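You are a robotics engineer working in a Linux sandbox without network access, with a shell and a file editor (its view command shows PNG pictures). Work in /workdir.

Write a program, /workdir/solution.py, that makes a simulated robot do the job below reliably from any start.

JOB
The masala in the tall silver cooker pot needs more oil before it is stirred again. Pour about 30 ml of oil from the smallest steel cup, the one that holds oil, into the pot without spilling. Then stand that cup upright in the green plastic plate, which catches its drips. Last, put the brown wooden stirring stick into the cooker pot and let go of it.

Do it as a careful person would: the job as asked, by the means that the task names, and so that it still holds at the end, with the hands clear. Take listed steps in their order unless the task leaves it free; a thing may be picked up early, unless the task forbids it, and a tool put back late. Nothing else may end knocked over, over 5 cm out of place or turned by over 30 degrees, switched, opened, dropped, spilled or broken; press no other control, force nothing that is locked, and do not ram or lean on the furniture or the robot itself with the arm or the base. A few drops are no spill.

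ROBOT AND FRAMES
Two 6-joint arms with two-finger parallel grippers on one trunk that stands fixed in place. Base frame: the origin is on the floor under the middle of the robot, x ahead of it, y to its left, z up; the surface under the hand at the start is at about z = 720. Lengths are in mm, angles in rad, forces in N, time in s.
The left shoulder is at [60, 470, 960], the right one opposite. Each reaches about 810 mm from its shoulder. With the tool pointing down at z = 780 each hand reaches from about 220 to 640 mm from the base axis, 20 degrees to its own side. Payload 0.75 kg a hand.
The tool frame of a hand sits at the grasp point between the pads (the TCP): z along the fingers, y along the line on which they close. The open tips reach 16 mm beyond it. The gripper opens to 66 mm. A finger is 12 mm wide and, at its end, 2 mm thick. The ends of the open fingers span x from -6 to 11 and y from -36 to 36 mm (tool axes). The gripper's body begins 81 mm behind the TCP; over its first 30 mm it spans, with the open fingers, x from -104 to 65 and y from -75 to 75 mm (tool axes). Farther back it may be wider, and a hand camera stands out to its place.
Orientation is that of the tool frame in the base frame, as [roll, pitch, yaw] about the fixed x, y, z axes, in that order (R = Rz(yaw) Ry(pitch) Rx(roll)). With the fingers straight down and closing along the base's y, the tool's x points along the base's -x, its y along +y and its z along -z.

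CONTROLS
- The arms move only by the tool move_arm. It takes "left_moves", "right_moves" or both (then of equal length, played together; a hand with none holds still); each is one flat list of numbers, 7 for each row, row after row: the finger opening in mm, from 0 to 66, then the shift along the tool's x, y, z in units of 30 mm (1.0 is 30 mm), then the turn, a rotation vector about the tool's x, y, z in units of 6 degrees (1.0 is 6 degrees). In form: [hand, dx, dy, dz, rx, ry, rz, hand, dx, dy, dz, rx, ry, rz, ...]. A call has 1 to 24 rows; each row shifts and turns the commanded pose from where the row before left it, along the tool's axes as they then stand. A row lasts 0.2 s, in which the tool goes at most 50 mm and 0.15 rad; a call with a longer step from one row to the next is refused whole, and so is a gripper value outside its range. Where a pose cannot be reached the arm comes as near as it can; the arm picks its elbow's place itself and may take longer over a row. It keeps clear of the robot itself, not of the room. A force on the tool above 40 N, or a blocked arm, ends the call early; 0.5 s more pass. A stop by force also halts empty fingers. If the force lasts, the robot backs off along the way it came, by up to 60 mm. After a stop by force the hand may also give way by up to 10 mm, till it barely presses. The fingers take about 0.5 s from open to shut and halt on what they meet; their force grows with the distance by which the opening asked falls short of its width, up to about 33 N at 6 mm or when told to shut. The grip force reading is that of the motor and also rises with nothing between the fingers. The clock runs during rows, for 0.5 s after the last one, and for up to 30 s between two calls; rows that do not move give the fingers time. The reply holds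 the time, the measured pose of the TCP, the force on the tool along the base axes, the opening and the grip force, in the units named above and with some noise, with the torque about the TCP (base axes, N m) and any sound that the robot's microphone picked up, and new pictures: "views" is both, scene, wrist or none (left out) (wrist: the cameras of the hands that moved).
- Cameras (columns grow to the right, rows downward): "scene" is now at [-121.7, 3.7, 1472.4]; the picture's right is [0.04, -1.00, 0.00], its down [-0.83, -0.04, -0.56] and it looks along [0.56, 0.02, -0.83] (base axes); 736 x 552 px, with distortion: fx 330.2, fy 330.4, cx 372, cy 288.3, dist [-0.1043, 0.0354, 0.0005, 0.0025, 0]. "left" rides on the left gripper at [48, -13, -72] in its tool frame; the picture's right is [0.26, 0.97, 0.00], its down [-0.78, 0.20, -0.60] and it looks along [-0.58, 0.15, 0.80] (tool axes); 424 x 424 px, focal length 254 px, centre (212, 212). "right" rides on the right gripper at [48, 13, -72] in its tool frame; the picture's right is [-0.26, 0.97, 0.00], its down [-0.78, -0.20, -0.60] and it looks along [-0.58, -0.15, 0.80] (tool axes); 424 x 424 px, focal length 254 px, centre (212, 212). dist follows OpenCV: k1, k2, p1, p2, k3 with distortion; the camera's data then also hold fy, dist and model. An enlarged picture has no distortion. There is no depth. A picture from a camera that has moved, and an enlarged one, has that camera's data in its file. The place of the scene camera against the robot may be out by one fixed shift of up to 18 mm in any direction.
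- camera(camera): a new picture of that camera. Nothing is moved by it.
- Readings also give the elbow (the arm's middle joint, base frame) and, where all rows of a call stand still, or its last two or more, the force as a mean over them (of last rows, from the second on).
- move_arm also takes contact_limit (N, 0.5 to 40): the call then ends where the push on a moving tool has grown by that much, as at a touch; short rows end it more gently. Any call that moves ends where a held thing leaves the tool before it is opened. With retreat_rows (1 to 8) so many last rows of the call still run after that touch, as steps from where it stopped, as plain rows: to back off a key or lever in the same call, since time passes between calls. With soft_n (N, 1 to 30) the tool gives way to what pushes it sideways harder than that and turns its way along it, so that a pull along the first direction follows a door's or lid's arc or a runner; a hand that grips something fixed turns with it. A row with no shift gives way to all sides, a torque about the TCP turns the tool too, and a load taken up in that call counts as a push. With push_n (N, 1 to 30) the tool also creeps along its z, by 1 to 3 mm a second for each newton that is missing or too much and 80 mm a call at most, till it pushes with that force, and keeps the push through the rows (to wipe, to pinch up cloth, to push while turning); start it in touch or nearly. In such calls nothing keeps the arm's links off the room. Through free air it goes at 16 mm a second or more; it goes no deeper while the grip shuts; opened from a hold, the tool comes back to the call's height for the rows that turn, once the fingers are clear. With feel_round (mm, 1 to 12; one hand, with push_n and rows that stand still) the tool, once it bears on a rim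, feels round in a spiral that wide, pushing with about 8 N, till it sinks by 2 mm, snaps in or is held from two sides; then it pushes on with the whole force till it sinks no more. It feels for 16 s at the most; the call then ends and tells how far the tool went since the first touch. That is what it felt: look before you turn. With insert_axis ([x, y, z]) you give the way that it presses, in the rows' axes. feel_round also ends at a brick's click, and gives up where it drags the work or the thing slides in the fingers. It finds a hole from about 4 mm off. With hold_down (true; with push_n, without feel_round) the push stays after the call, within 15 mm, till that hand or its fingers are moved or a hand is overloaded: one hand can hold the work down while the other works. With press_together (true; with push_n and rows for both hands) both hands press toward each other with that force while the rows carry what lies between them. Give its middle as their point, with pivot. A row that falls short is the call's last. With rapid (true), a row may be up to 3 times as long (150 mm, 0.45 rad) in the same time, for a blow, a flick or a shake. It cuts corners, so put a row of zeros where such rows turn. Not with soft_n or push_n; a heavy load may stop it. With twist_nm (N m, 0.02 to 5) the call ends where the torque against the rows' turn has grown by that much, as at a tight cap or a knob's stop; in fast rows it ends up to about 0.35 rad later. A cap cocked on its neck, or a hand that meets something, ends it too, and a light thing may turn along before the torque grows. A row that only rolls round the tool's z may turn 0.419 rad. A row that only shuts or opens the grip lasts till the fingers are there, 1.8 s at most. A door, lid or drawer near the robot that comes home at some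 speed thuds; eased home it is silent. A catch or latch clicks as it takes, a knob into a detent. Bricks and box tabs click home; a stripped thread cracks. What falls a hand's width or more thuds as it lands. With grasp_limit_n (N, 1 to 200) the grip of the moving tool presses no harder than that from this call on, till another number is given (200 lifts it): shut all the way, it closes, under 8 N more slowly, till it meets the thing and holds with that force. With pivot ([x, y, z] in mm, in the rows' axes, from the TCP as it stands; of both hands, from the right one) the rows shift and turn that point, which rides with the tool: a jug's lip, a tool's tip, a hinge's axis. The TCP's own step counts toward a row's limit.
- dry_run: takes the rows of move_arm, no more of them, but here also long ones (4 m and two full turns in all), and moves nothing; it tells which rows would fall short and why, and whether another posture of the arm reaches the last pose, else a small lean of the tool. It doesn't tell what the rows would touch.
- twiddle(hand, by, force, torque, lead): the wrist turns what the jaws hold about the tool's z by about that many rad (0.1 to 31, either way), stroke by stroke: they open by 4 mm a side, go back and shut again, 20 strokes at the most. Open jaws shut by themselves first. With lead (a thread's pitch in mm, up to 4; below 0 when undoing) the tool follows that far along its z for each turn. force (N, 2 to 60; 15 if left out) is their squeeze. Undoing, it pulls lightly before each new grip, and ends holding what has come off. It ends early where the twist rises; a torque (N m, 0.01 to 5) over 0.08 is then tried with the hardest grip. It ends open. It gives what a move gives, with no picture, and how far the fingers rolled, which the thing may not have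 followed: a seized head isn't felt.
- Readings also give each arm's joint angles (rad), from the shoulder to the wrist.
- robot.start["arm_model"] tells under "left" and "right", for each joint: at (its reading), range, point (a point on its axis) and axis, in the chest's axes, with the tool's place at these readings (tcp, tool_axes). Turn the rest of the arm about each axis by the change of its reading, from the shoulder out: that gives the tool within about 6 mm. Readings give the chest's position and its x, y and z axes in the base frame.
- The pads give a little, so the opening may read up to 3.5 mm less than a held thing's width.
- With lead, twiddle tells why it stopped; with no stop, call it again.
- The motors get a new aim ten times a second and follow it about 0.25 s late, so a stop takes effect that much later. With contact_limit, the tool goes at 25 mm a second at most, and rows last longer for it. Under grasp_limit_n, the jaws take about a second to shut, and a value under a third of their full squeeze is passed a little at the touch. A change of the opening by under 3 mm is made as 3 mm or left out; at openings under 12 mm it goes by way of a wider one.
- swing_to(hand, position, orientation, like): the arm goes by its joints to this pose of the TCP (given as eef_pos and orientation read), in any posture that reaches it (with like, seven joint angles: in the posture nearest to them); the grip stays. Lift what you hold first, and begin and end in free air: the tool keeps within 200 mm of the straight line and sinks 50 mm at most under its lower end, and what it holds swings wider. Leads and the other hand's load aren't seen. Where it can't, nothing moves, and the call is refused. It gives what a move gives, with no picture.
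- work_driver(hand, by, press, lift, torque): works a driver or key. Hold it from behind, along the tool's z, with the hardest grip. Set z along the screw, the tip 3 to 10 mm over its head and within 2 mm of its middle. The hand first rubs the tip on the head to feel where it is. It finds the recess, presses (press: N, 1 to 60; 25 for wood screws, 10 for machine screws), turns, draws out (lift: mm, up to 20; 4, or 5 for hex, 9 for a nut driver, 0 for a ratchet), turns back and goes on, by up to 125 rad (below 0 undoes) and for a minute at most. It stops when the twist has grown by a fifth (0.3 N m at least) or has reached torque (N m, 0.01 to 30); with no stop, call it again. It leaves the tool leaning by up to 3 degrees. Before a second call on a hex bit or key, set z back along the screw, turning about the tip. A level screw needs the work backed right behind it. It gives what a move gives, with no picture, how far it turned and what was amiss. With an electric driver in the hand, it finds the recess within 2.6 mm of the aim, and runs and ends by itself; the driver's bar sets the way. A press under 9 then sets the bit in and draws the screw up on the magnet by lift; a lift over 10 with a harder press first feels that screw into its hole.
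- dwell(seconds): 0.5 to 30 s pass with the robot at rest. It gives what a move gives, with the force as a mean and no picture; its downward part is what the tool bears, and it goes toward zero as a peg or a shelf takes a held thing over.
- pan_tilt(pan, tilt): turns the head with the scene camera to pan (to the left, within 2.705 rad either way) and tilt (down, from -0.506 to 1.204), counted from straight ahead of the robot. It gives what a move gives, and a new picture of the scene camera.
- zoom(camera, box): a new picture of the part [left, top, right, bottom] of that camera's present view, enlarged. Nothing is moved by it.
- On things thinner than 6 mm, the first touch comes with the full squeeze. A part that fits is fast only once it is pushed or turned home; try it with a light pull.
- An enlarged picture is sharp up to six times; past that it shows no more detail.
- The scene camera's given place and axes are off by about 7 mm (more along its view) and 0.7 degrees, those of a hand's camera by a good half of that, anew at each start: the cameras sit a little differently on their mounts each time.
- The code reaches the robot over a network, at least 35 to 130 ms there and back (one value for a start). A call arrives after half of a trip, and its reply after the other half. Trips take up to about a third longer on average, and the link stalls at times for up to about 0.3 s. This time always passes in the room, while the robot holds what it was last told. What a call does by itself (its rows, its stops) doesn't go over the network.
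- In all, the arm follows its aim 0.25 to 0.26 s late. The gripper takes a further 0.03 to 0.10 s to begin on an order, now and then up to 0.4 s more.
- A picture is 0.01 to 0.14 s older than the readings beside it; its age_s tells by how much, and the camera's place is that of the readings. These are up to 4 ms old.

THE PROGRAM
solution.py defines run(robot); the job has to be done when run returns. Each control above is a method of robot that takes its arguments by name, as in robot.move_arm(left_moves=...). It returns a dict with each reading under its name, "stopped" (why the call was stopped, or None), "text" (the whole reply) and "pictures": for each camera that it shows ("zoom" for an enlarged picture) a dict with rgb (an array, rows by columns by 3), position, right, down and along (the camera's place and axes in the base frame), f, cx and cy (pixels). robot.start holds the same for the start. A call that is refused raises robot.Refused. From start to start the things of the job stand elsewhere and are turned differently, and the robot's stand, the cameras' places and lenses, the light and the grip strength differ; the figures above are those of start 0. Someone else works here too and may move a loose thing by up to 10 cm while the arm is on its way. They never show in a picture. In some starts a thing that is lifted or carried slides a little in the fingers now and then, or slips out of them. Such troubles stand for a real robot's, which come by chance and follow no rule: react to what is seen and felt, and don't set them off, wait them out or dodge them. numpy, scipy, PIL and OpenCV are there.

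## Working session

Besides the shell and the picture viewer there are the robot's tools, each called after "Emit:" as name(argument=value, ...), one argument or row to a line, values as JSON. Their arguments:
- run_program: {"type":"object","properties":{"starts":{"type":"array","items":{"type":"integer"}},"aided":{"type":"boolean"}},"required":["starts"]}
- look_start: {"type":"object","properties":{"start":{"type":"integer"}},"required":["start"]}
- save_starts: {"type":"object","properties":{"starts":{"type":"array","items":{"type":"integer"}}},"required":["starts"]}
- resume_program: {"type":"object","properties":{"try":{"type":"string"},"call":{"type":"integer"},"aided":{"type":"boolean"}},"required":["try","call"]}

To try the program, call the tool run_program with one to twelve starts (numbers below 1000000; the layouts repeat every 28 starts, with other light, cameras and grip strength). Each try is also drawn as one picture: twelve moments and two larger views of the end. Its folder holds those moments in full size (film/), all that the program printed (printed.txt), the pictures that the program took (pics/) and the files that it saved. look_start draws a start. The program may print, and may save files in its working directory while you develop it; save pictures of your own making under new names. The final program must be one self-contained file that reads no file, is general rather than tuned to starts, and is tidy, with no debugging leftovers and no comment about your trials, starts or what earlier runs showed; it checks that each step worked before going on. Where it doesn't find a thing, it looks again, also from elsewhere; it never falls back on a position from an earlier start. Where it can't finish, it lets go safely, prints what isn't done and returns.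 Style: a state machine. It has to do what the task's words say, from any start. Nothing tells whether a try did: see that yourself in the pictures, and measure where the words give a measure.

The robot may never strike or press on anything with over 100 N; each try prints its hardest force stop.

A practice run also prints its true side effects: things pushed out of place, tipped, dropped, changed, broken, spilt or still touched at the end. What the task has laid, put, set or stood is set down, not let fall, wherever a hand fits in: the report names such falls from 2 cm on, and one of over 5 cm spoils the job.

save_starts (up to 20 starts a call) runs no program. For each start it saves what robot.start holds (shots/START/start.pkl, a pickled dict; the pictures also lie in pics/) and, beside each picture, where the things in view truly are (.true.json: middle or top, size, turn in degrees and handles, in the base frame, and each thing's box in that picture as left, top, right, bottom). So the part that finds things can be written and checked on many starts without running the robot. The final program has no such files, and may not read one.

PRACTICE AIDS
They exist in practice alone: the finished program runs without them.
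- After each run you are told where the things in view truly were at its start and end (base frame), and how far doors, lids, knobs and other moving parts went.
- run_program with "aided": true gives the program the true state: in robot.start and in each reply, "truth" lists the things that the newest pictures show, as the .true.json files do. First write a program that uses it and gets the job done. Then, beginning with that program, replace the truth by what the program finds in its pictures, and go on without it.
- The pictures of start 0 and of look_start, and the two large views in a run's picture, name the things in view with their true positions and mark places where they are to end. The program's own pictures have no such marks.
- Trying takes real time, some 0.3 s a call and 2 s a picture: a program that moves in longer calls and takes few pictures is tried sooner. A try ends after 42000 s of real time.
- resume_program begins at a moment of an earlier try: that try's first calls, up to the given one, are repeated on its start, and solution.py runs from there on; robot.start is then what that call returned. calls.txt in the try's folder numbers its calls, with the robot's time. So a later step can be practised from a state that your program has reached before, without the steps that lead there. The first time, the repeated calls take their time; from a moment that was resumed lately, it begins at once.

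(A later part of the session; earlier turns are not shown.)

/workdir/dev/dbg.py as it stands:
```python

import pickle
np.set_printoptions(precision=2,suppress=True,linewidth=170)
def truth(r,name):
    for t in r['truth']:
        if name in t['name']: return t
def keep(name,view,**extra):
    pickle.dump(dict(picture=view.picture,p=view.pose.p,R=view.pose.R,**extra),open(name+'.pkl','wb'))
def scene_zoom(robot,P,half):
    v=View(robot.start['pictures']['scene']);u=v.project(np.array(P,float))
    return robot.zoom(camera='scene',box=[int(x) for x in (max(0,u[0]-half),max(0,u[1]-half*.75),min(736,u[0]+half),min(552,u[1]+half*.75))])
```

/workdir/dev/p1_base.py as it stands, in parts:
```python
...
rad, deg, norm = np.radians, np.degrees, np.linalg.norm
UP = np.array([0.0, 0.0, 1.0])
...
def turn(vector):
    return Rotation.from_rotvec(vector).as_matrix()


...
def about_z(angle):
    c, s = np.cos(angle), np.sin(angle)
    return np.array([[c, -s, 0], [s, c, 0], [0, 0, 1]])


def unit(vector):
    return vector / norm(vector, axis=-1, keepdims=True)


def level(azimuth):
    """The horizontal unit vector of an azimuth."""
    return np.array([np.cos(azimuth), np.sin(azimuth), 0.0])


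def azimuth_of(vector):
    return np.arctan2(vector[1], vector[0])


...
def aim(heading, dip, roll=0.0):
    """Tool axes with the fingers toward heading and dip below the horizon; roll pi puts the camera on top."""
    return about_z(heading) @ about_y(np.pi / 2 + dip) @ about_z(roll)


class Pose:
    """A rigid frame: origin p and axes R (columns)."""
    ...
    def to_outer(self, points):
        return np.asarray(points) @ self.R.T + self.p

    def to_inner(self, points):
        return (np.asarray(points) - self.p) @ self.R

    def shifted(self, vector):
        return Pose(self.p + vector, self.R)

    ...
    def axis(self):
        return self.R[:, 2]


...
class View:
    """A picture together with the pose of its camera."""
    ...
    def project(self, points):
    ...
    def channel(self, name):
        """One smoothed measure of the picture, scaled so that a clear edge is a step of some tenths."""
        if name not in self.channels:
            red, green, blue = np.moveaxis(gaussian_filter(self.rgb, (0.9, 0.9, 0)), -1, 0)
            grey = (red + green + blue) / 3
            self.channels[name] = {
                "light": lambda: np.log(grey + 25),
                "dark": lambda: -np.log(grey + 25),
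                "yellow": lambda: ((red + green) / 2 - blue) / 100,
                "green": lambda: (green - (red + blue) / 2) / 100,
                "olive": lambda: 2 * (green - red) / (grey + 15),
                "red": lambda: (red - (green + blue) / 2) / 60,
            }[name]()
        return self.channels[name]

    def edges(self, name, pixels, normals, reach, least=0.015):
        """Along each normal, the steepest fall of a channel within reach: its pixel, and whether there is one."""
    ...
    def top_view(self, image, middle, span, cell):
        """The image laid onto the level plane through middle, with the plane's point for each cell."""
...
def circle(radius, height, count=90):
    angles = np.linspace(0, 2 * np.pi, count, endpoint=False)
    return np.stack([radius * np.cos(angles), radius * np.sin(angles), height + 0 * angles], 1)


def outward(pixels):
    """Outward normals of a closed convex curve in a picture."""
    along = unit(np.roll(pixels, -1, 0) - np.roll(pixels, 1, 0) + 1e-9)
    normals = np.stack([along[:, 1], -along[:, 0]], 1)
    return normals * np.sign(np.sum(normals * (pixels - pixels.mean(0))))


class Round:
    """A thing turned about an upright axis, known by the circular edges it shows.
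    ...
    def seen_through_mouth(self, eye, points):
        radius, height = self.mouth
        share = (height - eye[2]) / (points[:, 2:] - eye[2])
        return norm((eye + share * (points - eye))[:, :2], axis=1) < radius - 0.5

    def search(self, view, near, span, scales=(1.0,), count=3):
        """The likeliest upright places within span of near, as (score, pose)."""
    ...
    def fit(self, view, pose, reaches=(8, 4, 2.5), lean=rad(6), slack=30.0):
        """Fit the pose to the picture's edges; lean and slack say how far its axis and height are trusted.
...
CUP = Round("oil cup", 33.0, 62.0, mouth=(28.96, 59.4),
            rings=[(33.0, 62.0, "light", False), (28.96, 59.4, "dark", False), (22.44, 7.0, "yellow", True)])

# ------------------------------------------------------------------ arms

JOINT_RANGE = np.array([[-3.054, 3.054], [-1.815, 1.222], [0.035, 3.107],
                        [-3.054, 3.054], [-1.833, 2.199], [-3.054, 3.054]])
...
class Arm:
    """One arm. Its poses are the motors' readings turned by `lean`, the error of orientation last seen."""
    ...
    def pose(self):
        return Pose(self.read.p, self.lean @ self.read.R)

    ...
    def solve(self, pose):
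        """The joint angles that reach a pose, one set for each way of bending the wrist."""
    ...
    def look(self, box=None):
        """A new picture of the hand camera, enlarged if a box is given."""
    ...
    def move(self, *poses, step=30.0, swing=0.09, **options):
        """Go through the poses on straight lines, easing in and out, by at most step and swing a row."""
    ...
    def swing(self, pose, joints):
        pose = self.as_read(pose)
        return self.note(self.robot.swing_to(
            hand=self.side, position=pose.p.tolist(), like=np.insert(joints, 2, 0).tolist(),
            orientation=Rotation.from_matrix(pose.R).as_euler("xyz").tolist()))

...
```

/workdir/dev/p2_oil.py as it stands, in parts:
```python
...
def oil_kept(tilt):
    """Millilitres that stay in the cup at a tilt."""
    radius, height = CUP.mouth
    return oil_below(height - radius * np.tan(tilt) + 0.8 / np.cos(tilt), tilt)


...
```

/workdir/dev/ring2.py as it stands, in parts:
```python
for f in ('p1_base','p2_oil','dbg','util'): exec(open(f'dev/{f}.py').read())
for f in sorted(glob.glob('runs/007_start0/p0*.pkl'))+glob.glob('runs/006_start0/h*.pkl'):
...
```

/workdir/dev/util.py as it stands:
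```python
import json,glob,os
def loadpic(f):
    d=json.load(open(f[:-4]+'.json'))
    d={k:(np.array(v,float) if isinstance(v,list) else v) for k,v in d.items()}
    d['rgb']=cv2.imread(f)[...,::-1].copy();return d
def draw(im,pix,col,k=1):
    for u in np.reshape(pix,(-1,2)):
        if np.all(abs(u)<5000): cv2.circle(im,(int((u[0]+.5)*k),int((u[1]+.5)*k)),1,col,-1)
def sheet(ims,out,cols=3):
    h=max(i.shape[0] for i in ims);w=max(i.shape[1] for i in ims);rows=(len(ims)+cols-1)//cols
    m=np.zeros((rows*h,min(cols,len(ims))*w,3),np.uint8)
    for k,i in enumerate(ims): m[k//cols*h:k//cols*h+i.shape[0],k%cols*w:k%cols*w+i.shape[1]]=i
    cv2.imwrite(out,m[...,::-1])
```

```bash
cd /workdir; sed -i 's/+ 0.8 \/ np.cos(tilt)/+ 1.4 \/ np.cos(tilt)/' dev/p2_oil.py; cat > dev/e4.py <<'E'

def run(robot):
    s=robot.start;T=s['truth']
    L=Arm(robot,'left');A=Arm(robot,'right')
    print(A.mount_share,L.mount_share)
    for a in (L,A): a.move(Pose([310,-470*a.sign,1080],aim(0,np.pi/2)),step=45)
    r=robot.pan_tilt(pan=0.0,tilt=0.95);v=View(r['pictures']['scene']);keep('scene',v,truth=T)
    def zoom(P,half,name):
        u=v.project(np.array(P,float));hw=half*v.focal[0]/norm(P-v.pose.p)
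        r=robot.zoom(camera='scene',box=[int(x) for x in (max(0,u[0]-hw),max(0,u[1]-hw*.75),min(736,u[0]+hw),min(552,u[1]+hw*.75))])
        keep(name,View(r['pictures']['zoom']),truth=T)
    zoom(np.array([430,-250,750.]),330,'zr');zoom(np.array([430,300,750.]),400,'zl')
    pot=np.array(truth(s,'cooker')['centre']);st=np.array(truth(s,'stirring')['centre'])
    hd=azimuth_of(pot-L.shoulder)
    g=Pose([*(pot[:2]-30*level(hd)[:2]),960],aim(hd+.4,rad(55),np.pi));L.swing(g,L.solve(g)[0]);keep('pot',L.look(),truth=T)
    hd=azimuth_of(st-L.shoulder)
    g=Pose([*(st[:2]-80*level(hd)[:2]),870],aim(hd,rad(90),0));L.swing(g.shifted(60*UP),L.solve(g)[0]);L.move(g);keep('stick',L.look(),truth=T)
E
cat dev/p1_base.py dev/p2_oil.py dev/dbg.py dev/e4.py > solution.py
```

```text
(no output)
```

Emit:
run_program(
  starts=[1,5,7,22],
  aided=true,
)

```text
start 1: the program ran to its end; ended at 14 s after 10 calls; force stops 0; side effects: none; picture: runs/009_start1/film.png
truly, at the start (base frame, mm): small oil cup middle [542.0, -240.0, 751.0], turned -28.0 degrees; pressure cooker pot middle [453.0, 22.0, 788.0], turned -88.0 degrees; green plastic plate middle [372.0, -218.0, 729.0], turned -98.0 degrees; wooden stirring stick middle [365.0, 427.0, 724.0], turned 119.0 degrees
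truly, at the end (base frame, mm): small oil cup middle [542.0, -240.0, 751.0], turned -28.0 degrees; pressure cooker pot middle [453.0, 22.0, 788.0], turned -88.0 degrees; green plastic plate middle [372.0, -218.0, 729.0], turned -98.0 degrees; wooden stirring stick middle [365.0, 427.0, 724.0], turned 119.0 degrees; matchbox middle [672.0, 428.0, 727.0], turned -42.0 degrees; matchbox tray middle [672.0, 428.0, 726.0], slid to 0.0 (shut 0.0, open 36.0); spent match middle [669.0, 330.0, 721.0], turned -67.0 degrees; onion peel middle [683.0, 512.0, 722.0], turned 0.0 degrees; bunched plastic bag middle [698.0, 520.0, 734.0]; spent match middle [684.0, 298.0, 721.0], turned 44.0 degrees
truly, parts that move: power key slides from 0 (shut) to 2 (open) mm: -0 at the start, -0 to -0 on the way, -0 at the end; black gas knob turns from 0 (shut) to 160 (open) degrees: 0 at the start, 0 to 0 on the way, 0 at the end; plus key slides from 0 (shut) to 2 (open) mm: -0 at the start, -0 to -0 on the way, -0 at the end; matchbox tray slides from 0 (shut) to 36 (open) mm: 0 at the start, 0 to 0 on the way, 0 at the end
0.9230769230769231 0.9038461538461539

start 5: the program ran to its end; ended at 13 s after 10 calls; force stops 0; side effects: none; picture: runs/009_start5/film.png
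truly, at the start (base frame, mm): small oil cup middle [476.0, -291.0, 751.0], turned 171.0 degrees; pressure cooker pot middle [337.0, 122.0, 788.0], turned -167.0 degrees; green plastic plate middle [318.0, -179.0, 729.0], turned 157.0 degrees; wooden stirring stick middle [367.0, 385.0, 724.0], turned 150.0 degrees; minus key middle [759.0, 183.0, 900.0], slid to -0.0 (shut 0.0, open 2.0); blue jar lid middle [648.0, 11.0, 838.0], turned -90.0 degrees; eggshell half middle [626.0, 139.0, 732.0], turned 110.0 degrees; eggshell half middle [579.0, 59.0, 732.0], turned -150.0 degrees; plus key middle [753.0, 93.0, 900.0], slid to -0.0 (shut 0.0, open 2.0); eggshell half middle [613.0, 93.0, 732.0], turned 160.0 degrees; power key middle [744.0, 53.0, 898.0], slid to -0.0 (shut 0.0, open 2.0); matchbox middle [622.0, 428.0, 727.0], turned -42.0 degrees; black gas knob middle [711.0, 108.0, 795.0], turned to 0.0 degrees (shut 0.0, open 160.0); eggshell half middle [673.0, 159.0, 732.0], turned -40.0 degrees; soya chunk middle [619.0, -132.0, 728.0], turned -171.0 degrees; spent match middle [575.0, 10.0, 721.0], turned -35.0 degrees
truly, at the end (base frame, mm): small oil cup middle [476.0, -291.0, 751.0], turned 171.0 degrees; pressure cooker pot middle [337.0, 122.0, 788.0], turned -167.0 degrees; green plastic plate middle [318.0, -179.0, 729.0], turned 157.0 degrees; wooden stirring stick middle [367.0, 385.0, 724.0], turned 150.0 degrees; matchbox middle [622.0, 428.0, 727.0], turned -42.0 degrees; matchbox tray middle [622.0, 428.0, 726.0], slid to 0.0 (shut 0.0, open 36.0); spent match middle [619.0, 330.0, 721.0], turned -67.0 degrees; onion peel middle [634.0, 512.0, 722.0], turned 0.0 degrees; spent match middle [634.0, 298.0, 721.0], turned 44.0 degrees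; dry peel flake middle [656.0, 368.0, 721.0], turned -60.0 degrees; dry peel flake middle [658.0, 398.0, 721.0], turned -10.0 degrees; bunched plastic bag middle [648.0, 520.0, 734.0]; eggshell piece middle [649.0, 533.0, 722.0], turned -140.0 degrees; onion peel middle [659.0, 509.0, 722.0], turned -70.0 degrees; eggshell piece middle [673.0, 448.0, 722.0], turned -130.0 degrees; eggshell piece middle [678.0, 412.0, 722.0], turned -70.0 degrees
truly, parts that move: minus key slides from 0 (shut) to 2 (open) mm: -0 at the start, -0 to -0 on the way, -0 at the end; plus key slides from 0 (shut) to 2 (open) mm: -0 at the start, -0 to -0 on the way, -0 at the end; power key slides from 0 (shut) to 2 (open) mm: -0 at the start, -0 to -0 on the way, -0 at the end; black gas knob turns from 0 (shut) to 160 (open) degrees: 0 at the start, 0 to 0 on the way, 0 at the end; matchbox tray slides from 0 (shut) to 36 (open) mm: 0 at the start, 0 to 0 on the way, 0 at the end
0.967948717948718 0.8269230769230769

start 7: the program ran to its end; ended at 14 s after 10 calls; force stops 0; side effects: none; picture: runs/009_start7/film.png
truly, at the start (base frame, mm): small oil cup middle [484.0, -218.0, 751.0], turned 85.0 degrees; pressure cooker pot middle [430.0, 50.0, 788.0], turned -90.0 degrees; green plastic plate middle [326.0, -197.0, 729.0], turned -7.0 degrees; wooden stirring stick middle [549.0, 379.0, 724.0], turned 87.0 degrees; blue jar lid middle [648.0, 11.0, 838.0], turned -90.0 degrees
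truly, at the end (base frame, mm): small oil cup middle [484.0, -218.0, 751.0], turned 85.0 degrees; pressure cooker pot middle [430.0, 50.0, 788.0], turned -90.0 degrees; green plastic plate middle [326.0, -197.0, 729.0], turned -7.0 degrees; wooden stirring stick middle [549.0, 379.0, 724.0], turned 87.0 degrees; matchbox middle [622.0, 428.0, 727.0], turned -42.0 degrees; matchbox tray middle [622.0, 428.0, 726.0], slid to 0.0 (shut 0.0, open 36.0); spent match middle [619.0, 330.0, 721.0], turned -67.0 degrees; dry peel flake middle [656.0, 368.0, 721.0], turned -60.0 degrees; dry peel flake middle [658.0, 398.0, 721.0], turned -10.0 degrees; spent match middle [634.0, 298.0, 721.0], turned 44.0 degrees; onion peel middle [634.0, 512.0, 722.0], turned 0.0 degrees; bunched plastic bag middle [648.0, 520.0, 734.0]; eggshell piece middle [678.0, 412.0, 722.0], turned -70.0 degrees; eggshell piece middle [673.0, 448.0, 722.0], turned -130.0 degrees; brass gas spindle middle [711.0, 472.0, 795.0], turned to 0.0 degrees (shut 0.0, open 160.0); dry peel flake middle [679.0, 351.0, 721.0], turned -30.0 degrees
truly, parts that move: power key slides from 0 (shut) to 2 (open) mm: -0 at the start, -0 to -0 on the way, -0 at the end; black gas knob turns from 0 (shut) to 160 (open) degrees: 0 at the start, 0 to 0 on the way, 0 at the end; plus key slides from 0 (shut) to 2 (open) mm: -0 at the start, -0 to -0 on the way, -0 at the end; minus key slides from 0 (shut) to 2 (open) mm: -0 at the start, -0 to -0 on the way, -0 at the end; matchbox tray slides from 0 (shut) to 36 (open) mm: 0 at the start, 0 to 0 on the way, 0 at the end; brass gas spindle turns from 0 (shut) to 160 (open) degrees: 0 at the start, 0 to 0 on the way, 0 at the end
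0.8782051282051282 0.967948717948718

start 22: the program ran to its end; ended at 13 s after 10 calls; force stops 0; side effects: none; picture: runs/009_start22/film.png
truly, at the start (base frame, mm): small oil cup middle [473.0, -157.0, 751.0], turned -179.0 degrees; pressure cooker pot middle [362.0, 148.0, 788.0], turned 118.0 degrees; green plastic plate middle [299.0, -122.0, 729.0], turned -175.0 degrees; wooden stirring stick middle [487.0, 548.0, 724.0], turned 113.0 degrees; blue jar lid middle [648.0, 11.0, 838.0], turned -90.0 degrees; matchbox middle [622.0, 428.0, 727.0], turned -42.0 degrees
truly, at the end (base frame, mm): small oil cup middle [473.0, -157.0, 751.0], turned -179.0 degrees; pressure cooker pot middle [362.0, 148.0, 788.0], turned 118.0 degrees; green plastic plate middle [299.0, -122.0, 729.0], turned -175.0 degrees; wooden stirring stick middle [487.0, 548.0, 724.0], turned 113.0 degrees; onion peel middle [633.0, 512.0, 722.0], turned 0.0 degrees; bunched plastic bag middle [648.0, 520.0, 734.0]; matchbox middle [622.0, 428.0, 727.0], turned -42.0 degrees; matchbox tray middle [622.0, 428.0, 726.0], slid to 0.0 (shut 0.0, open 36.0); eggshell piece middle [648.0, 533.0, 722.0], turned -140.0 degrees; onion peel middle [659.0, 510.0, 722.0], turned -70.0 degrees; eggshell piece middle [673.0, 448.0, 722.0], turned -130.0 degrees; brass gas spindle middle [711.0, 472.0, 795.0], turned to 0.0 degrees (shut 0.0, open 160.0); dry peel flake middle [657.0, 398.0, 721.0], turned -10.0 degrees; spent match middle [619.0, 330.0, 721.0], turned -67.0 degrees; eggshell piece middle [678.0, 412.0, 722.0], turned -70.0 degrees; dry peel flake middle [656.0, 368.0, 721.0], turned -60.0 degrees
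truly, parts that move: black gas knob turns from 0 (shut) to 160 (open) degrees: 0 at the start, 0 to 0 on the way, 0 at the end; matchbox tray slides from 0 (shut) to 36 (open) mm: 0 at the start, 0 to 0 on the way, 0 at the end; brass gas spindle turns from 0 (shut) to 160 (open) degrees: 0 at the start, 0 to 0 on the way, 0 at the end
0.8461538461538461 0.9294871794871795
```

```bash
cd /workdir; python3 - <<'E'
import glob,pickle,cv2,numpy as np
exec(open('dev/util.py').read())
L=lambda s,n:pickle.load(open(f'runs/009_start{s}/{n}.pkl','rb'))['picture']['rgb']
a=np.hstack([L(22,'scene')[:550],L(22,'zl')[:550,:736]]) if L(22,'zl').shape[0]>=550 else None
rows=[np.hstack([cv2.resize(L(22,n),(565,424)) for n in ('scene','zl','zr')]+[np.zeros((424,1,3),np.uint8)]),np.hstack([L(s,'pot') for s in (1,5,7,22)]),np.hstack([L(s,'stick') for s in (1,5,7,22)])]
cv2.imwrite('dev/a.png',np.vstack(rows)[...,::-1])
E
```

```text
(no output)
```

View /workdir/dev/a.png

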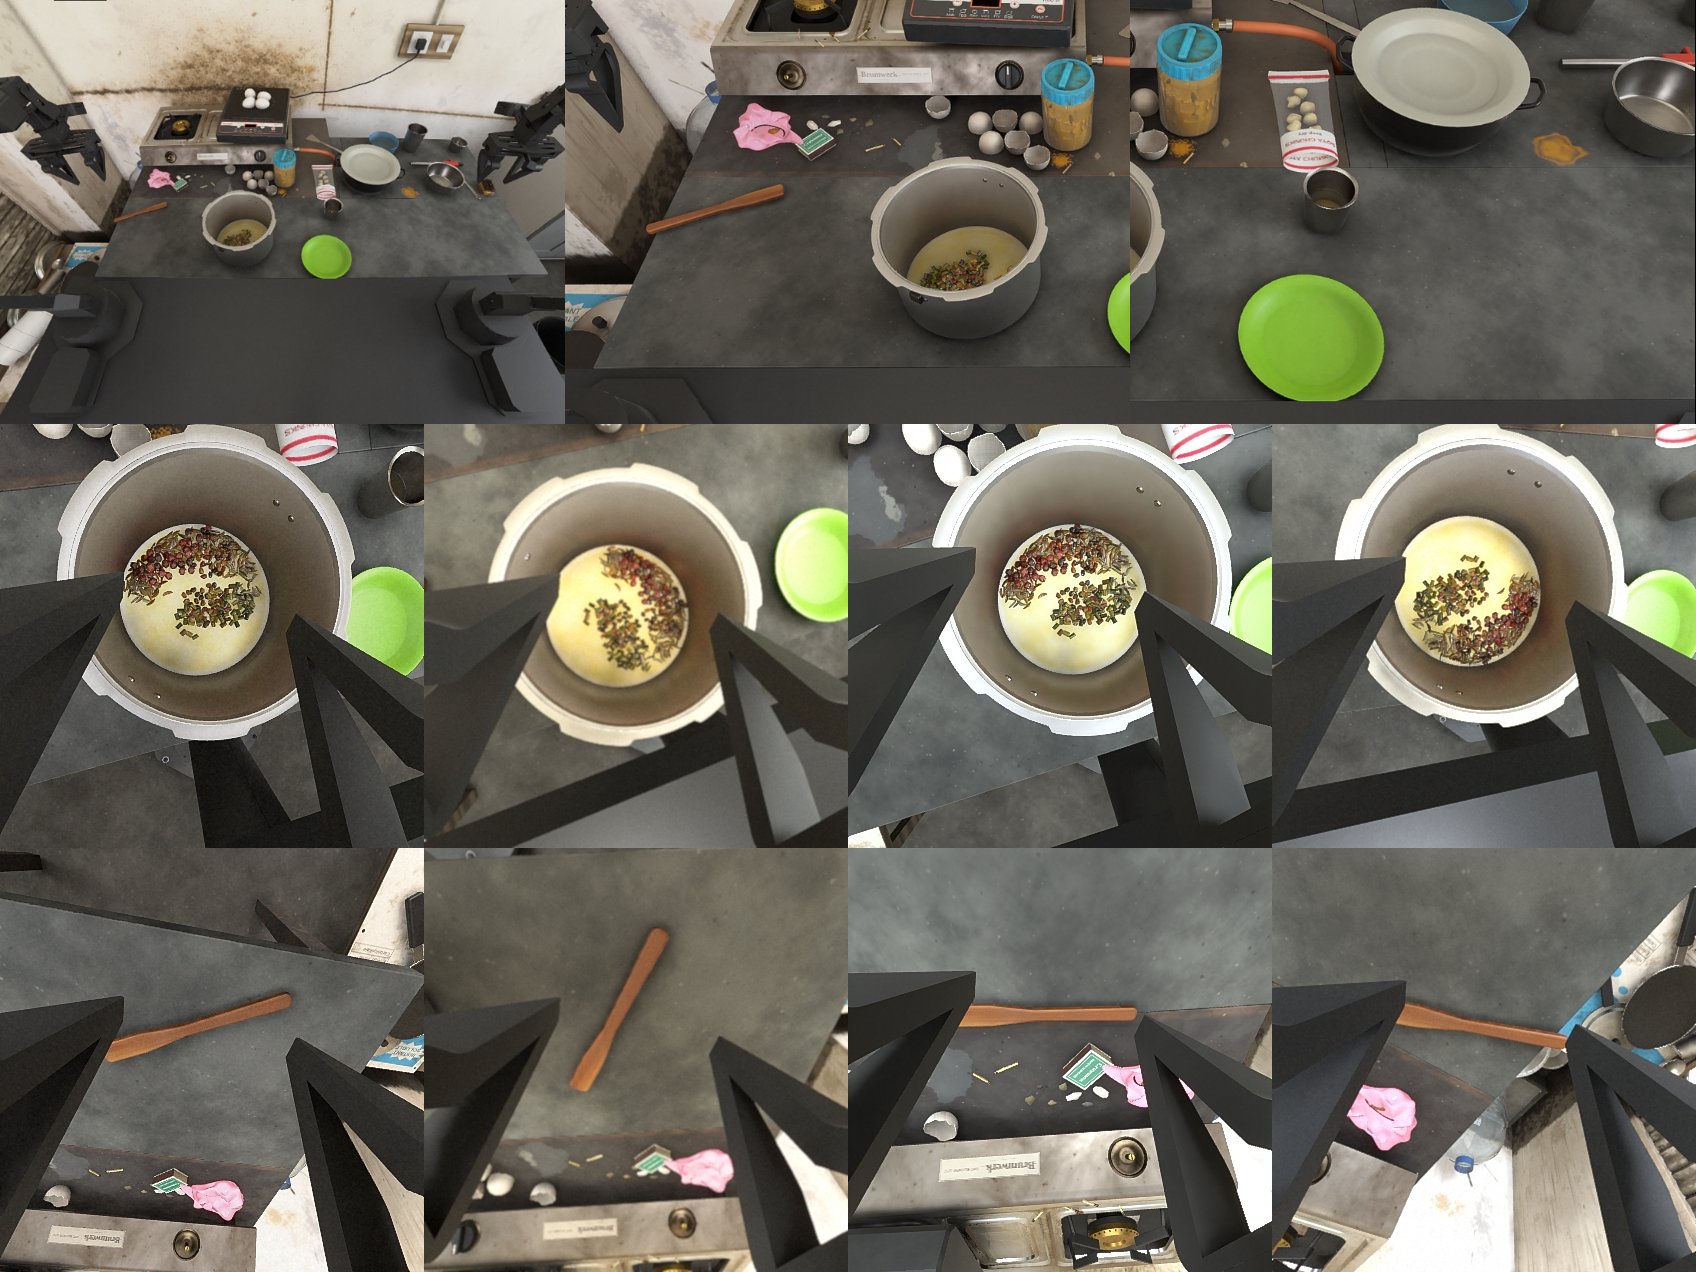

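```bash
cd /workdir; cat > dev/potgeo.py <<'E'
for f in ('p1_base','p2_oil','dbg','util'): exec(open(f'dev/{f}.py').read())
def load(s,n):
    d=pickle.load(open(f'runs/009_start{s}/{n}.pkl','rb'));return View(d['picture'],Pose(d['p'],d['R'])),d
POT=Round('pot',110,135,mouth=(95,133),rings=[(110,135,'light',False),(103,135,'light',False),(93,131,'dark',False),(85,8,'light',True)])
V=[];P=[]
for s in (1,5,7,22):
    for n in ('pot','zl'):
        v,d=load(s,n);t=np.array(truth(d,'cooker')['centre'])*[1,1,0]+720*UP
        sc,c=POT.search(v,t,80,scales=np.arange(.86,1.16,.02))[0];c,sh=POT.fit(v,c,reaches=(12,8,5))
        print(s,n,round(sc,2),c.p-t,deg(c.axis[:2]),sh);V.append(v);P.append(c)
ims=[]
for v,c in zip(V[:4],P):
    rs=np.arange(80,118,.25);u=v.project(c.to_outer(np.stack([circle(r,135,800) for r in rs]))).astype(np.float32)
    im=cv2.remap(v.picture['rgb'],u,None,cv2.INTER_CUBIC)
    for r in (90,100,110): im[(r-80)*4,::8]=(255,0,0)
    ims.append(im)
g=np.array([103,93,131,85,8,135.])
def rings(g): return [(110,135,'light',0),(g[0],g[5],'light',0),(g[1],g[2],'dark',0),(g[3],g[4],'light',1)]
X=np.zeros((len(V),5));mv=lambda c,x:Pose(c.p+x[:3],turn([x[3],x[4],0])@c.R)
for reach in (6,4,2.5,2):
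    obs=[]
    for v,c,x in zip(V,P,X):
        c=mv(c,x);eye=c.to_inner(v.pose.p);o=[]
        for r,h,name,ins in rings(g):
            pts=circle(r,h);u=v.project(c.to_outer(pts));n=outward(u);q,ok=v.edges(name,u,n,reach,.05)
            if ins: ok&=POT.seen_through_mouth(eye,pts)
            o.append((q,n,ok))
        obs.append(o)
    def res(z,split=False):
        out=[]
        for k,(v,c) in enumerate(zip(V,P)):
            c=mv(c,z[6+5*k:11+5*k])
            for (r,h,_,_),(q,n,ok) in zip(rings(z[:6]),obs[k]): out.append(((v.project(c.to_outer(circle(r,h)))-q)*n).sum(1)[ok])
        return out if split else np.concatenate(out)
    s=least_squares(res,np.r_[g,X.ravel()],loss='cauchy',f_scale=.4,x_scale='jac');g=s.x[:6];X=s.x[6:].reshape(-1,5);print(g,s.cost)
print(np.array([np.sum(abs(r)<1)/90 for r in res(s.x,True)]).reshape(len(V),-1))
for c,x in zip(P,X): print(mv(c,x).p,mv(c,x).axis[:2]*57.3)
st=[]
for s in (1,5,7,22):
    v,d=load(s,'zl');t=truth(d,'stirring');c=Pose(np.array(t['centre'])+4*UP,about_z(rad(t['yaw'])))
    x,y=np.meshgrid(np.arange(-133,133,1/3)[:798],np.arange(-25,25.5,1/3)[:152]);u=v.project(c.to_outer(np.stack([x,y,0*x],-1))).astype(np.float32)
    im=cv2.remap(v.picture['rgb'],u,None,cv2.INTER_CUBIC)
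    for k in range(-120,121,20): im[::5,(k+133)*3]=(0,255,0)
    st.append(im)
sheet([x for p in zip(ims,st) for x in p],'dev/a.png',2)
E
python3 dev/potgeo.py
```

```text
1 pot 0.54 [0.25 7.56 8.65] [-0.59 -2.43] [0.02 0.07 0.86 0.94]
1 zl 0.59 [-12.17  -7.16  28.12] [-0.15  0.24] [0.14 0.13 0.81 0.32]
5 pot 0.62 [-6.42  7.93  6.27] [ 2.61 -0.12] [0.02 0.11 0.82 0.89]
5 zl 0.75 [-24.72  11.35  35.71] [ 0.04 -0.38] [0.06 0.13 0.89 0.37]
7 pot 0.5 [-13.22 -20.38  14.82] [3.21 5.61] [0.02 0.02 0.82 0.89]
7 zl 0.73 [-20.58   6.98  36.2 ] [-0.23  0.66] [0.11 0.12 0.92 0.36]
22 pot 0.55 [11.33  7.17 13.97] [-4.23 -4.08] [0.02 0.02 0.82 0.91]
22 zl 0.75 [-35.51 -13.12  16.44] [ 0.94 -0.24] [0.09 0.14 0.91 0.38]
[105.37  95.29 133.79  90.26   8.1  134.85] 180.36808007996308
[105.38  95.34 133.98  90.38   8.06 135.05] 83.38662437206676
[105.37  95.33 133.96  90.37   8.06 135.01] 45.450683713942205
[105.37  95.34 133.95  90.37   8.04 135.  ] 42.60244709174722
[[0.32 0.39 0.82 0.94]
 [0.36 0.37 0.83 0.33]
 [0.37 0.37 0.82 0.89]
 [0.47 0.47 0.94 0.42]
 [0.31 0.36 0.82 0.89]
 [0.49 0.5  0.91 0.38]
 [0.37 0.34 0.82 0.91]
 [0.48 0.47 0.92 0.41]]
[454.02  27.67 720.98] [-0.81 -1.64]
[453.34  15.29 731.79] [-0.1   0.19]
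[331.11 127.95 719.03] [2.14 0.68]
[323.94 136.6  738.29] [-0.34 -0.36]
[417.73  27.41 727.19] [2.73 6.12]
[423.79  58.66 738.5 ] [-0.65  0.58]
[374.3  152.58 726.09] [-4.42 -2.98]
[338.04 138.14 718.66] [ 0.71 -0.21]
```

View /workdir/dev/a.png

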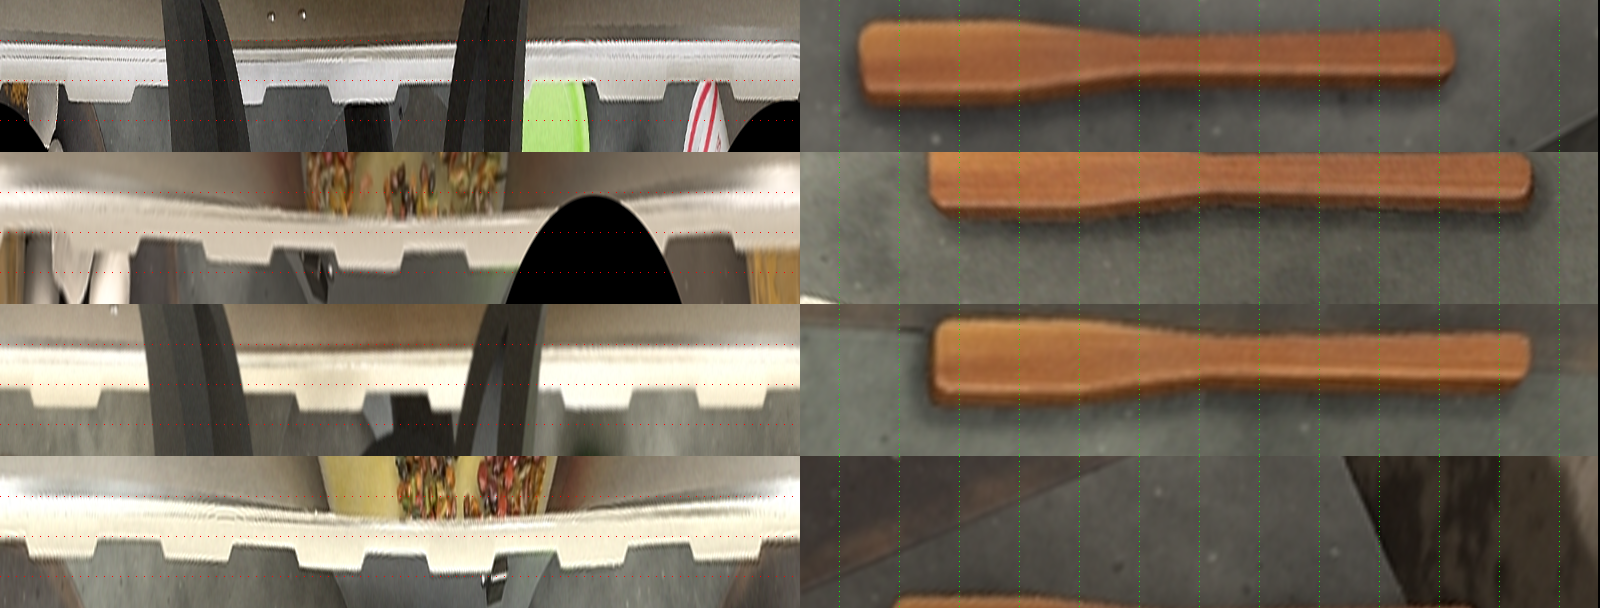

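```bash
cd /workdir; python3 - <<'E'
s=open('dev/p1_base.py').read()
s=s.replace('''                "red": lambda: (red - (green + blue) / 2) / 60,
''','''                "wood": lambda: np.clip(np.minimum(red - 1.12 * green, green - 0.92 * blue) / (grey + 20) * 4, -0.2, 0.8),
''')
i=s.index("\n\n# ------------------------------------------------------------------ arms")
add='''POT = Round("cooker pot", 110.0, 135.0, mouth=(95.3, 134.0),
            rings=[(110.0, 135.0, "light", False), (105.4, 135.0, "light", False), (95.3, 134.0, "dark", False),
                   (90.4, 8.0, "light", True)])
PLATE = Round("green plate", 80.0, 19.0, rings=[(80.0, 18.0, "green", False)])
POT_FLOOR, PLATE_FLOOR = 7.0, 3.0


# ------------------------------------------------------------------ the stick

# Its frame lies in its middle, x toward the handle's end, z up when it lies flat.
STICK_HALF, STICK_THICK = 100.0, 9.0


def stick_width(x):
    return np.interp(x, [-100, -50, -8, 100], [24, 24, 13, 16])


def stick_outline():
    """Points round the stick and the outward direction at each."""
    x = np.linspace(-95, 95, 39)
    across = np.linspace(-0.3, 0.3, 6)
    points = [np.stack([x, side * stick_width(x) / 2, 0 * x], 1) for side in (-1, 1)]
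    points += [np.stack([0 * across + end, across * stick_width(end), 0 * across], 1) for end in (-100, 100)]
    directions = np.repeat([[0, -1, 0], [0, 1, 0], [-1, 0, 0], [1, 0, 0]], [len(part) for part in points], 0)
    return np.vstack(points), directions


def search_stick(view, near, span, scales=(1.0,)):
    """The likeliest flat pose of the stick within span of near, as (score, pose)."""
    cell = 2.5
    middle = np.array([near[0], near[1], near[2]])
    flat, points, shown = view.top_view(view.channel("wood"), middle, span + 130, cell)
    flat = np.clip(flat / 0.4, 0, 1) * shown
    allowed = norm(points - middle, axis=-1) <= span
    x, y = np.meshgrid(*[np.arange(-52, 53) * cell] * 2)
    best = (-1.0, None)
    for scale in scales:
        for yaw in rad(np.arange(0, 360, 4)):
            along, across = (x * np.cos(yaw) + y * np.sin(yaw)) / scale, (y * np.cos(yaw) - x * np.sin(yaw)) / scale
            outside = np.maximum(abs(along) - STICK_HALF, abs(across) - stick_width(along) / 2 - 1)
            body, border = outside < 0, (outside > 1) & (outside < 9)
            kernel = body / body.sum() - border / border.sum()
            score = np.where(allowed, cv2.filter2D(flat, -1, kernel, borderType=cv2.BORDER_CONSTANT), -1)
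            if score.max() > best[0]:
                point = points[np.unravel_index(score.argmax(), score.shape)]
                best = (score.max(), Pose(view.pose.p + (point - view.pose.p) / scale, about_z(yaw)))
    return best


def fit_stick(view, pose, reaches=(8, 4, 2.5), slack=(30, 30, 8, 0.03, 0.06, 0.3)):
    """Fit the stick's outline to the picture; slack says how far it may shift along and turn about its axes.

    Gives the pose and the share of the outline that was found.
    """
    points, directions = stick_outline()
    facing = np.sum((pose.to_inner(view.pose.p) - points) * directions, 1) > 0
    above = np.sign(pose.to_inner(view.pose.p)[2])
    points[:, 2] = np.where(facing, -above, above) * (STICK_THICK / 2 - 1)
    tangents = np.cross(directions, UP)
    x = np.zeros(6)

    def moved(x):
        return pose @ Pose(x[:3], turn(x[3:]))

    for reach in reaches:
        pixels = view.project(moved(x).to_outer(points))
        normals = unit(view.project(moved(x).to_outer(points + tangents)) - pixels + 1e-9)[:, ::-1] * [1, -1]
        normals *= np.sign(np.sum(normals * (view.project(moved(x).to_outer(points + directions)) - pixels), 1))[:, None]
        found, good = view.edges("wood", pixels, normals, reach, least=0.05)

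        def misses(x):
            return np.sum((view.project(moved(x).to_outer(points)) - found) * normals, 1)

        x = least_squares(lambda x: np.r_[misses(x)[good], x / slack], x, loss="soft_l1", f_scale=reach / 5,
                          x_scale=slack, max_nfev=25).x
    return moved(x), np.mean(good & (abs(misses(x)) < 2))
'''
s=s[:i]+add+s[i:]
open('dev/p1_base.py','w').write(s)
E
cat > dev/det1.py <<'E'
for f in ('p1_base','p2_oil','dbg','util'): exec(open(f'dev/{f}.py').read())
import time
items=[(s,View(pickle.load(open(f'shots/{s}/start.pkl','rb'))['pictures']['scene']),dict(truth=json.load(open(f'shots/{s}/pics/000_scene.true.json'))['things'])) for s in range(28)]
for s in (1,5,7,22):
    d=pickle.load(open(f'runs/009_start{s}/scene.pkl','rb'));items.append((s,View(d['picture']),d))
for s,v,d in items:
    out=f'{s:2d} ';t0=time.time()
    for th,n in ((POT,'cooker'),(PLATE,'green'),(CUP,'oil cup')):
        c=th.search(v,[430,0,720],700);t=np.array(truth(d,n)['centre'])
        out+=f"{n[:3]} {c[0][0]:.2f}/{c[1][0]:.2f} {np.round(c[0][1].p-t)[:2].astype(int)} "
    t1=time.time()
    sc,c=search_stick(v,[430,0,724.5],700);t=truth(d,'stirring');c2,sh=fit_stick(v,c,(3,2));c3,sh3=fit_stick(v,c@Pose([0,0,0],about_z(np.pi)),(3,2))
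    out+=f"stick {sc:.2f} {np.round(c2.p-t['centre']).astype(int)} {(deg(azimuth_of(c2.R[:,0]))-t['yaw']+180)%360-180:.0f} {sh:.2f} {sh3:.2f} t {t1-t0:.1f} {time.time()-t1:.1f}"
    print(out)
E
python3 dev/det1.py
```

```text
 0 coo 0.48/0.43 [ 202 -357] gre 0.90/0.24 [ 16 -18] oil 0.52/0.22 [ 20 -19] stick 0.77 [-38 -26  64] 2 1.00 0.83 t 0.7 1.3
 1 coo 0.68/0.24 [ 9 -8] gre 0.92/0.28 [11 -6] oil 0.45/0.21 [10 -5] stick 0.67 [ 11 -10   6] -2 1.00 0.77 t 0.7 1.5
 2 coo 0.53/0.26 [ 0 -4] gre 0.92/0.34 [ 1 -7] oil 0.46/0.21 [ 2 -7] stick 0.79 [-20 -17  39] -0 1.00 0.72 t 0.8 1.5
 3 coo 0.75/0.32 [12 -8] gre 0.90/0.28 [13  1] oil 0.47/0.20 [10 -3] stick 0.77 [-60 -55 119] 1 1.00 0.67 t 0.8 1.5
 4 coo 0.74/0.32 [-11   1] gre 0.91/0.25 [-13   8] oil 0.52/0.18 [-14   6] stick 0.60 [ 560 -343    1] 147 0.98 0.98 t 0.8 1.5
 5 coo 0.63/0.43 [-3 16] gre 0.92/0.36 [ 1 18] oil 0.58/0.28 [-1 18] stick 0.66 [ 2 21  0] 176 0.82 1.00 t 0.7 1.4
 6 coo 0.75/0.38 [ 2 -2] gre 0.92/0.24 [9 1] oil 0.62/0.23 [5 4] stick 0.82 [ 0 -5  3] -1 1.00 0.70 t 0.7 1.4
 7 coo 0.56/0.38 [ 5 15] gre 0.93/0.26 [ 7 10] oil 0.52/0.28 [10  9] stick 0.63 [ 7 11 -1] 177 0.83 1.00 t 0.7 1.4
 8 coo 0.74/0.37 [-22   5] gre 0.91/0.30 [-22   9] oil 0.51/0.30 [-24   8] stick 0.66 [-39 -14  41] -4 1.00 0.81 t 0.7 1.4
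 9 coo 0.68/0.49 [ 0 -1] gre 0.92/0.35 [ 0 -2] oil 0.58/0.22 [ 2 -1] stick 0.82 [-6 -7  8] -1 1.00 0.72 t 0.7 1.4
10 coo 0.71/0.46 [-12 -17] gre 0.90/0.34 [ -6 -18] oil 0.57/0.31 [ -9 -17] stick 0.74 [-15 -23   0] 3 1.00 0.86 t 0.7 1.3
11 coo 0.71/0.37 [-8  3] gre 0.91/0.34 [-5  9] oil 0.49/0.20 [-11   7] stick 0.64 [-16 -17  73] -2 0.60 0.60 t 0.7 1.3
12 coo 0.63/0.52 [ 10 -18] gre 0.92/0.36 [ 15 -21] oil 0.51/0.22 [ 12 -20] stick 0.77 [  9 -23   2] 2 1.00 0.97 t 0.6 1.4
13 coo 0.78/0.43 [-4  5] gre 0.92/0.33 [-3  8] oil 0.57/0.24 [-6  9] stick 0.72 [ 2  2 -2] -1 1.00 0.83 t 0.6 1.4
14 coo 0.72/0.36 [-4  5] gre 0.93/0.34 [-1  5] oil 0.59/0.23 [-2  3] stick 0.76 [-3  0  1] 2 1.00 0.73 t 0.6 1.3
15 coo 0.68/0.31 [ -6 -11] gre 0.91/0.32 [ -2 -11] oil 0.42/0.20 [ -6 -11] stick 0.89 [-27 -23  27] -0 1.00 0.72 t 0.6 1.4
16 coo 0.57/0.34 [ 5 -9] gre 0.93/0.37 [ 5 -6] oil 0.54/0.22 [ 6 -8] stick 0.69 [-84 -62 154] -0 0.74 0.62 t 0.7 1.4
17 coo 0.68/0.43 [-23   5] gre 0.92/0.36 [-21   4] oil 0.53/0.31 [-21   5] stick 0.84 [-50 -23  60] 2 1.00 0.74 t 0.7 1.3
18 coo 0.75/0.39 [-5  2] gre 0.92/0.33 [-3  4] oil 0.60/0.21 [-7  4] stick 0.75 [ 6 -2 -2] -2 1.00 1.00 t 0.6 1.3
19 coo 0.75/0.23 [ 10 -13] gre 0.92/0.36 [18 -9] oil 0.46/0.23 [ 14 -10] stick 0.75 [ 15 -22   2] -3 1.00 0.80 t 0.6 1.3
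20 coo 0.69/0.28 [4 2] gre 0.91/0.26 [2 5] oil 0.47/0.20 [1 5] stick 0.79 [-60 -17  94] 1 1.00 0.64 t 0.7 1.4
21 coo 0.56/0.37 [ 7 12] gre 0.92/0.29 [11 12] oil 0.51/0.27 [13 14] stick 0.64 [-1 19  9] -175 0.82 1.00 t 0.7 1.4
22 coo 0.76/0.28 [-23 -15] gre 0.90/0.25 [-20  -5] oil 0.55/0.18 [-26  -3] stick 0.69 [ 428 -372    2] -24 0.97 0.98 t 0.7 1.4
23 coo 0.54/0.47 [ 5 -9] gre 0.92/0.34 [  3 -12] oil 0.38/0.22 [  4 -12] stick 0.85 [ -2 -12  12] 1 1.00 0.71 t 0.7 1.4
24 coo 0.78/0.45 [7 8] gre 0.92/0.26 [ 7 14] oil 0.51/0.23 [ 3 11] stick 0.67 [11  5  1] -2 1.00 1.00 t 0.7 1.3
25 coo 0.57/0.51 [ 14 -14] gre 0.91/0.39 [ 19 -14] oil 0.33/0.26 [ 18 -16] stick 0.82 [-13 -25  45] -2 1.00 0.80 t 0.7 1.3
26 coo 0.72/0.44 [-11  -5] gre 0.92/0.25 [-14  -3] oil 0.57/0.24 [-17  -5] stick 0.66 [-11  -5   8] -2 1.00 0.83 t 0.6 1.3
27 coo 0.66/0.25 [-8  0] gre 0.91/0.32 [-8  8] oil 0.61/0.19 [-10   6] stick 0.67 [ 1  4 -1] 176 0.80 1.00 t 0.6 1.4
 1 coo 0.71/0.49 [ 9 -8] gre 0.92/0.31 [11 -6] oil 0.51/0.19 [ 9 -5] stick 0.66 [11 -9  0] 174 0.81 1.00 t 0.6 1.4
 5 coo 0.67/0.51 [-3 16] gre 0.93/0.33 [-2 18] oil 0.53/0.20 [-2 18] stick 0.66 [-1 21  1] 175 0.84 1.00 t 0.6 1.4
 7 coo 0.63/0.56 [ 5 10] gre 0.93/0.36 [10 10] oil 0.49/0.21 [10  9] stick 0.64 [ 440 -216    0] -5 1.00 1.00 t 0.7 1.4
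22 coo 0.75/0.31 [-23 -10] gre 0.89/0.32 [-20  -5] oil 0.46/0.20 [-28  -2] stick 0.66 [ 417 -378   12] -21 0.94 0.97 t 0.6 1.4
```

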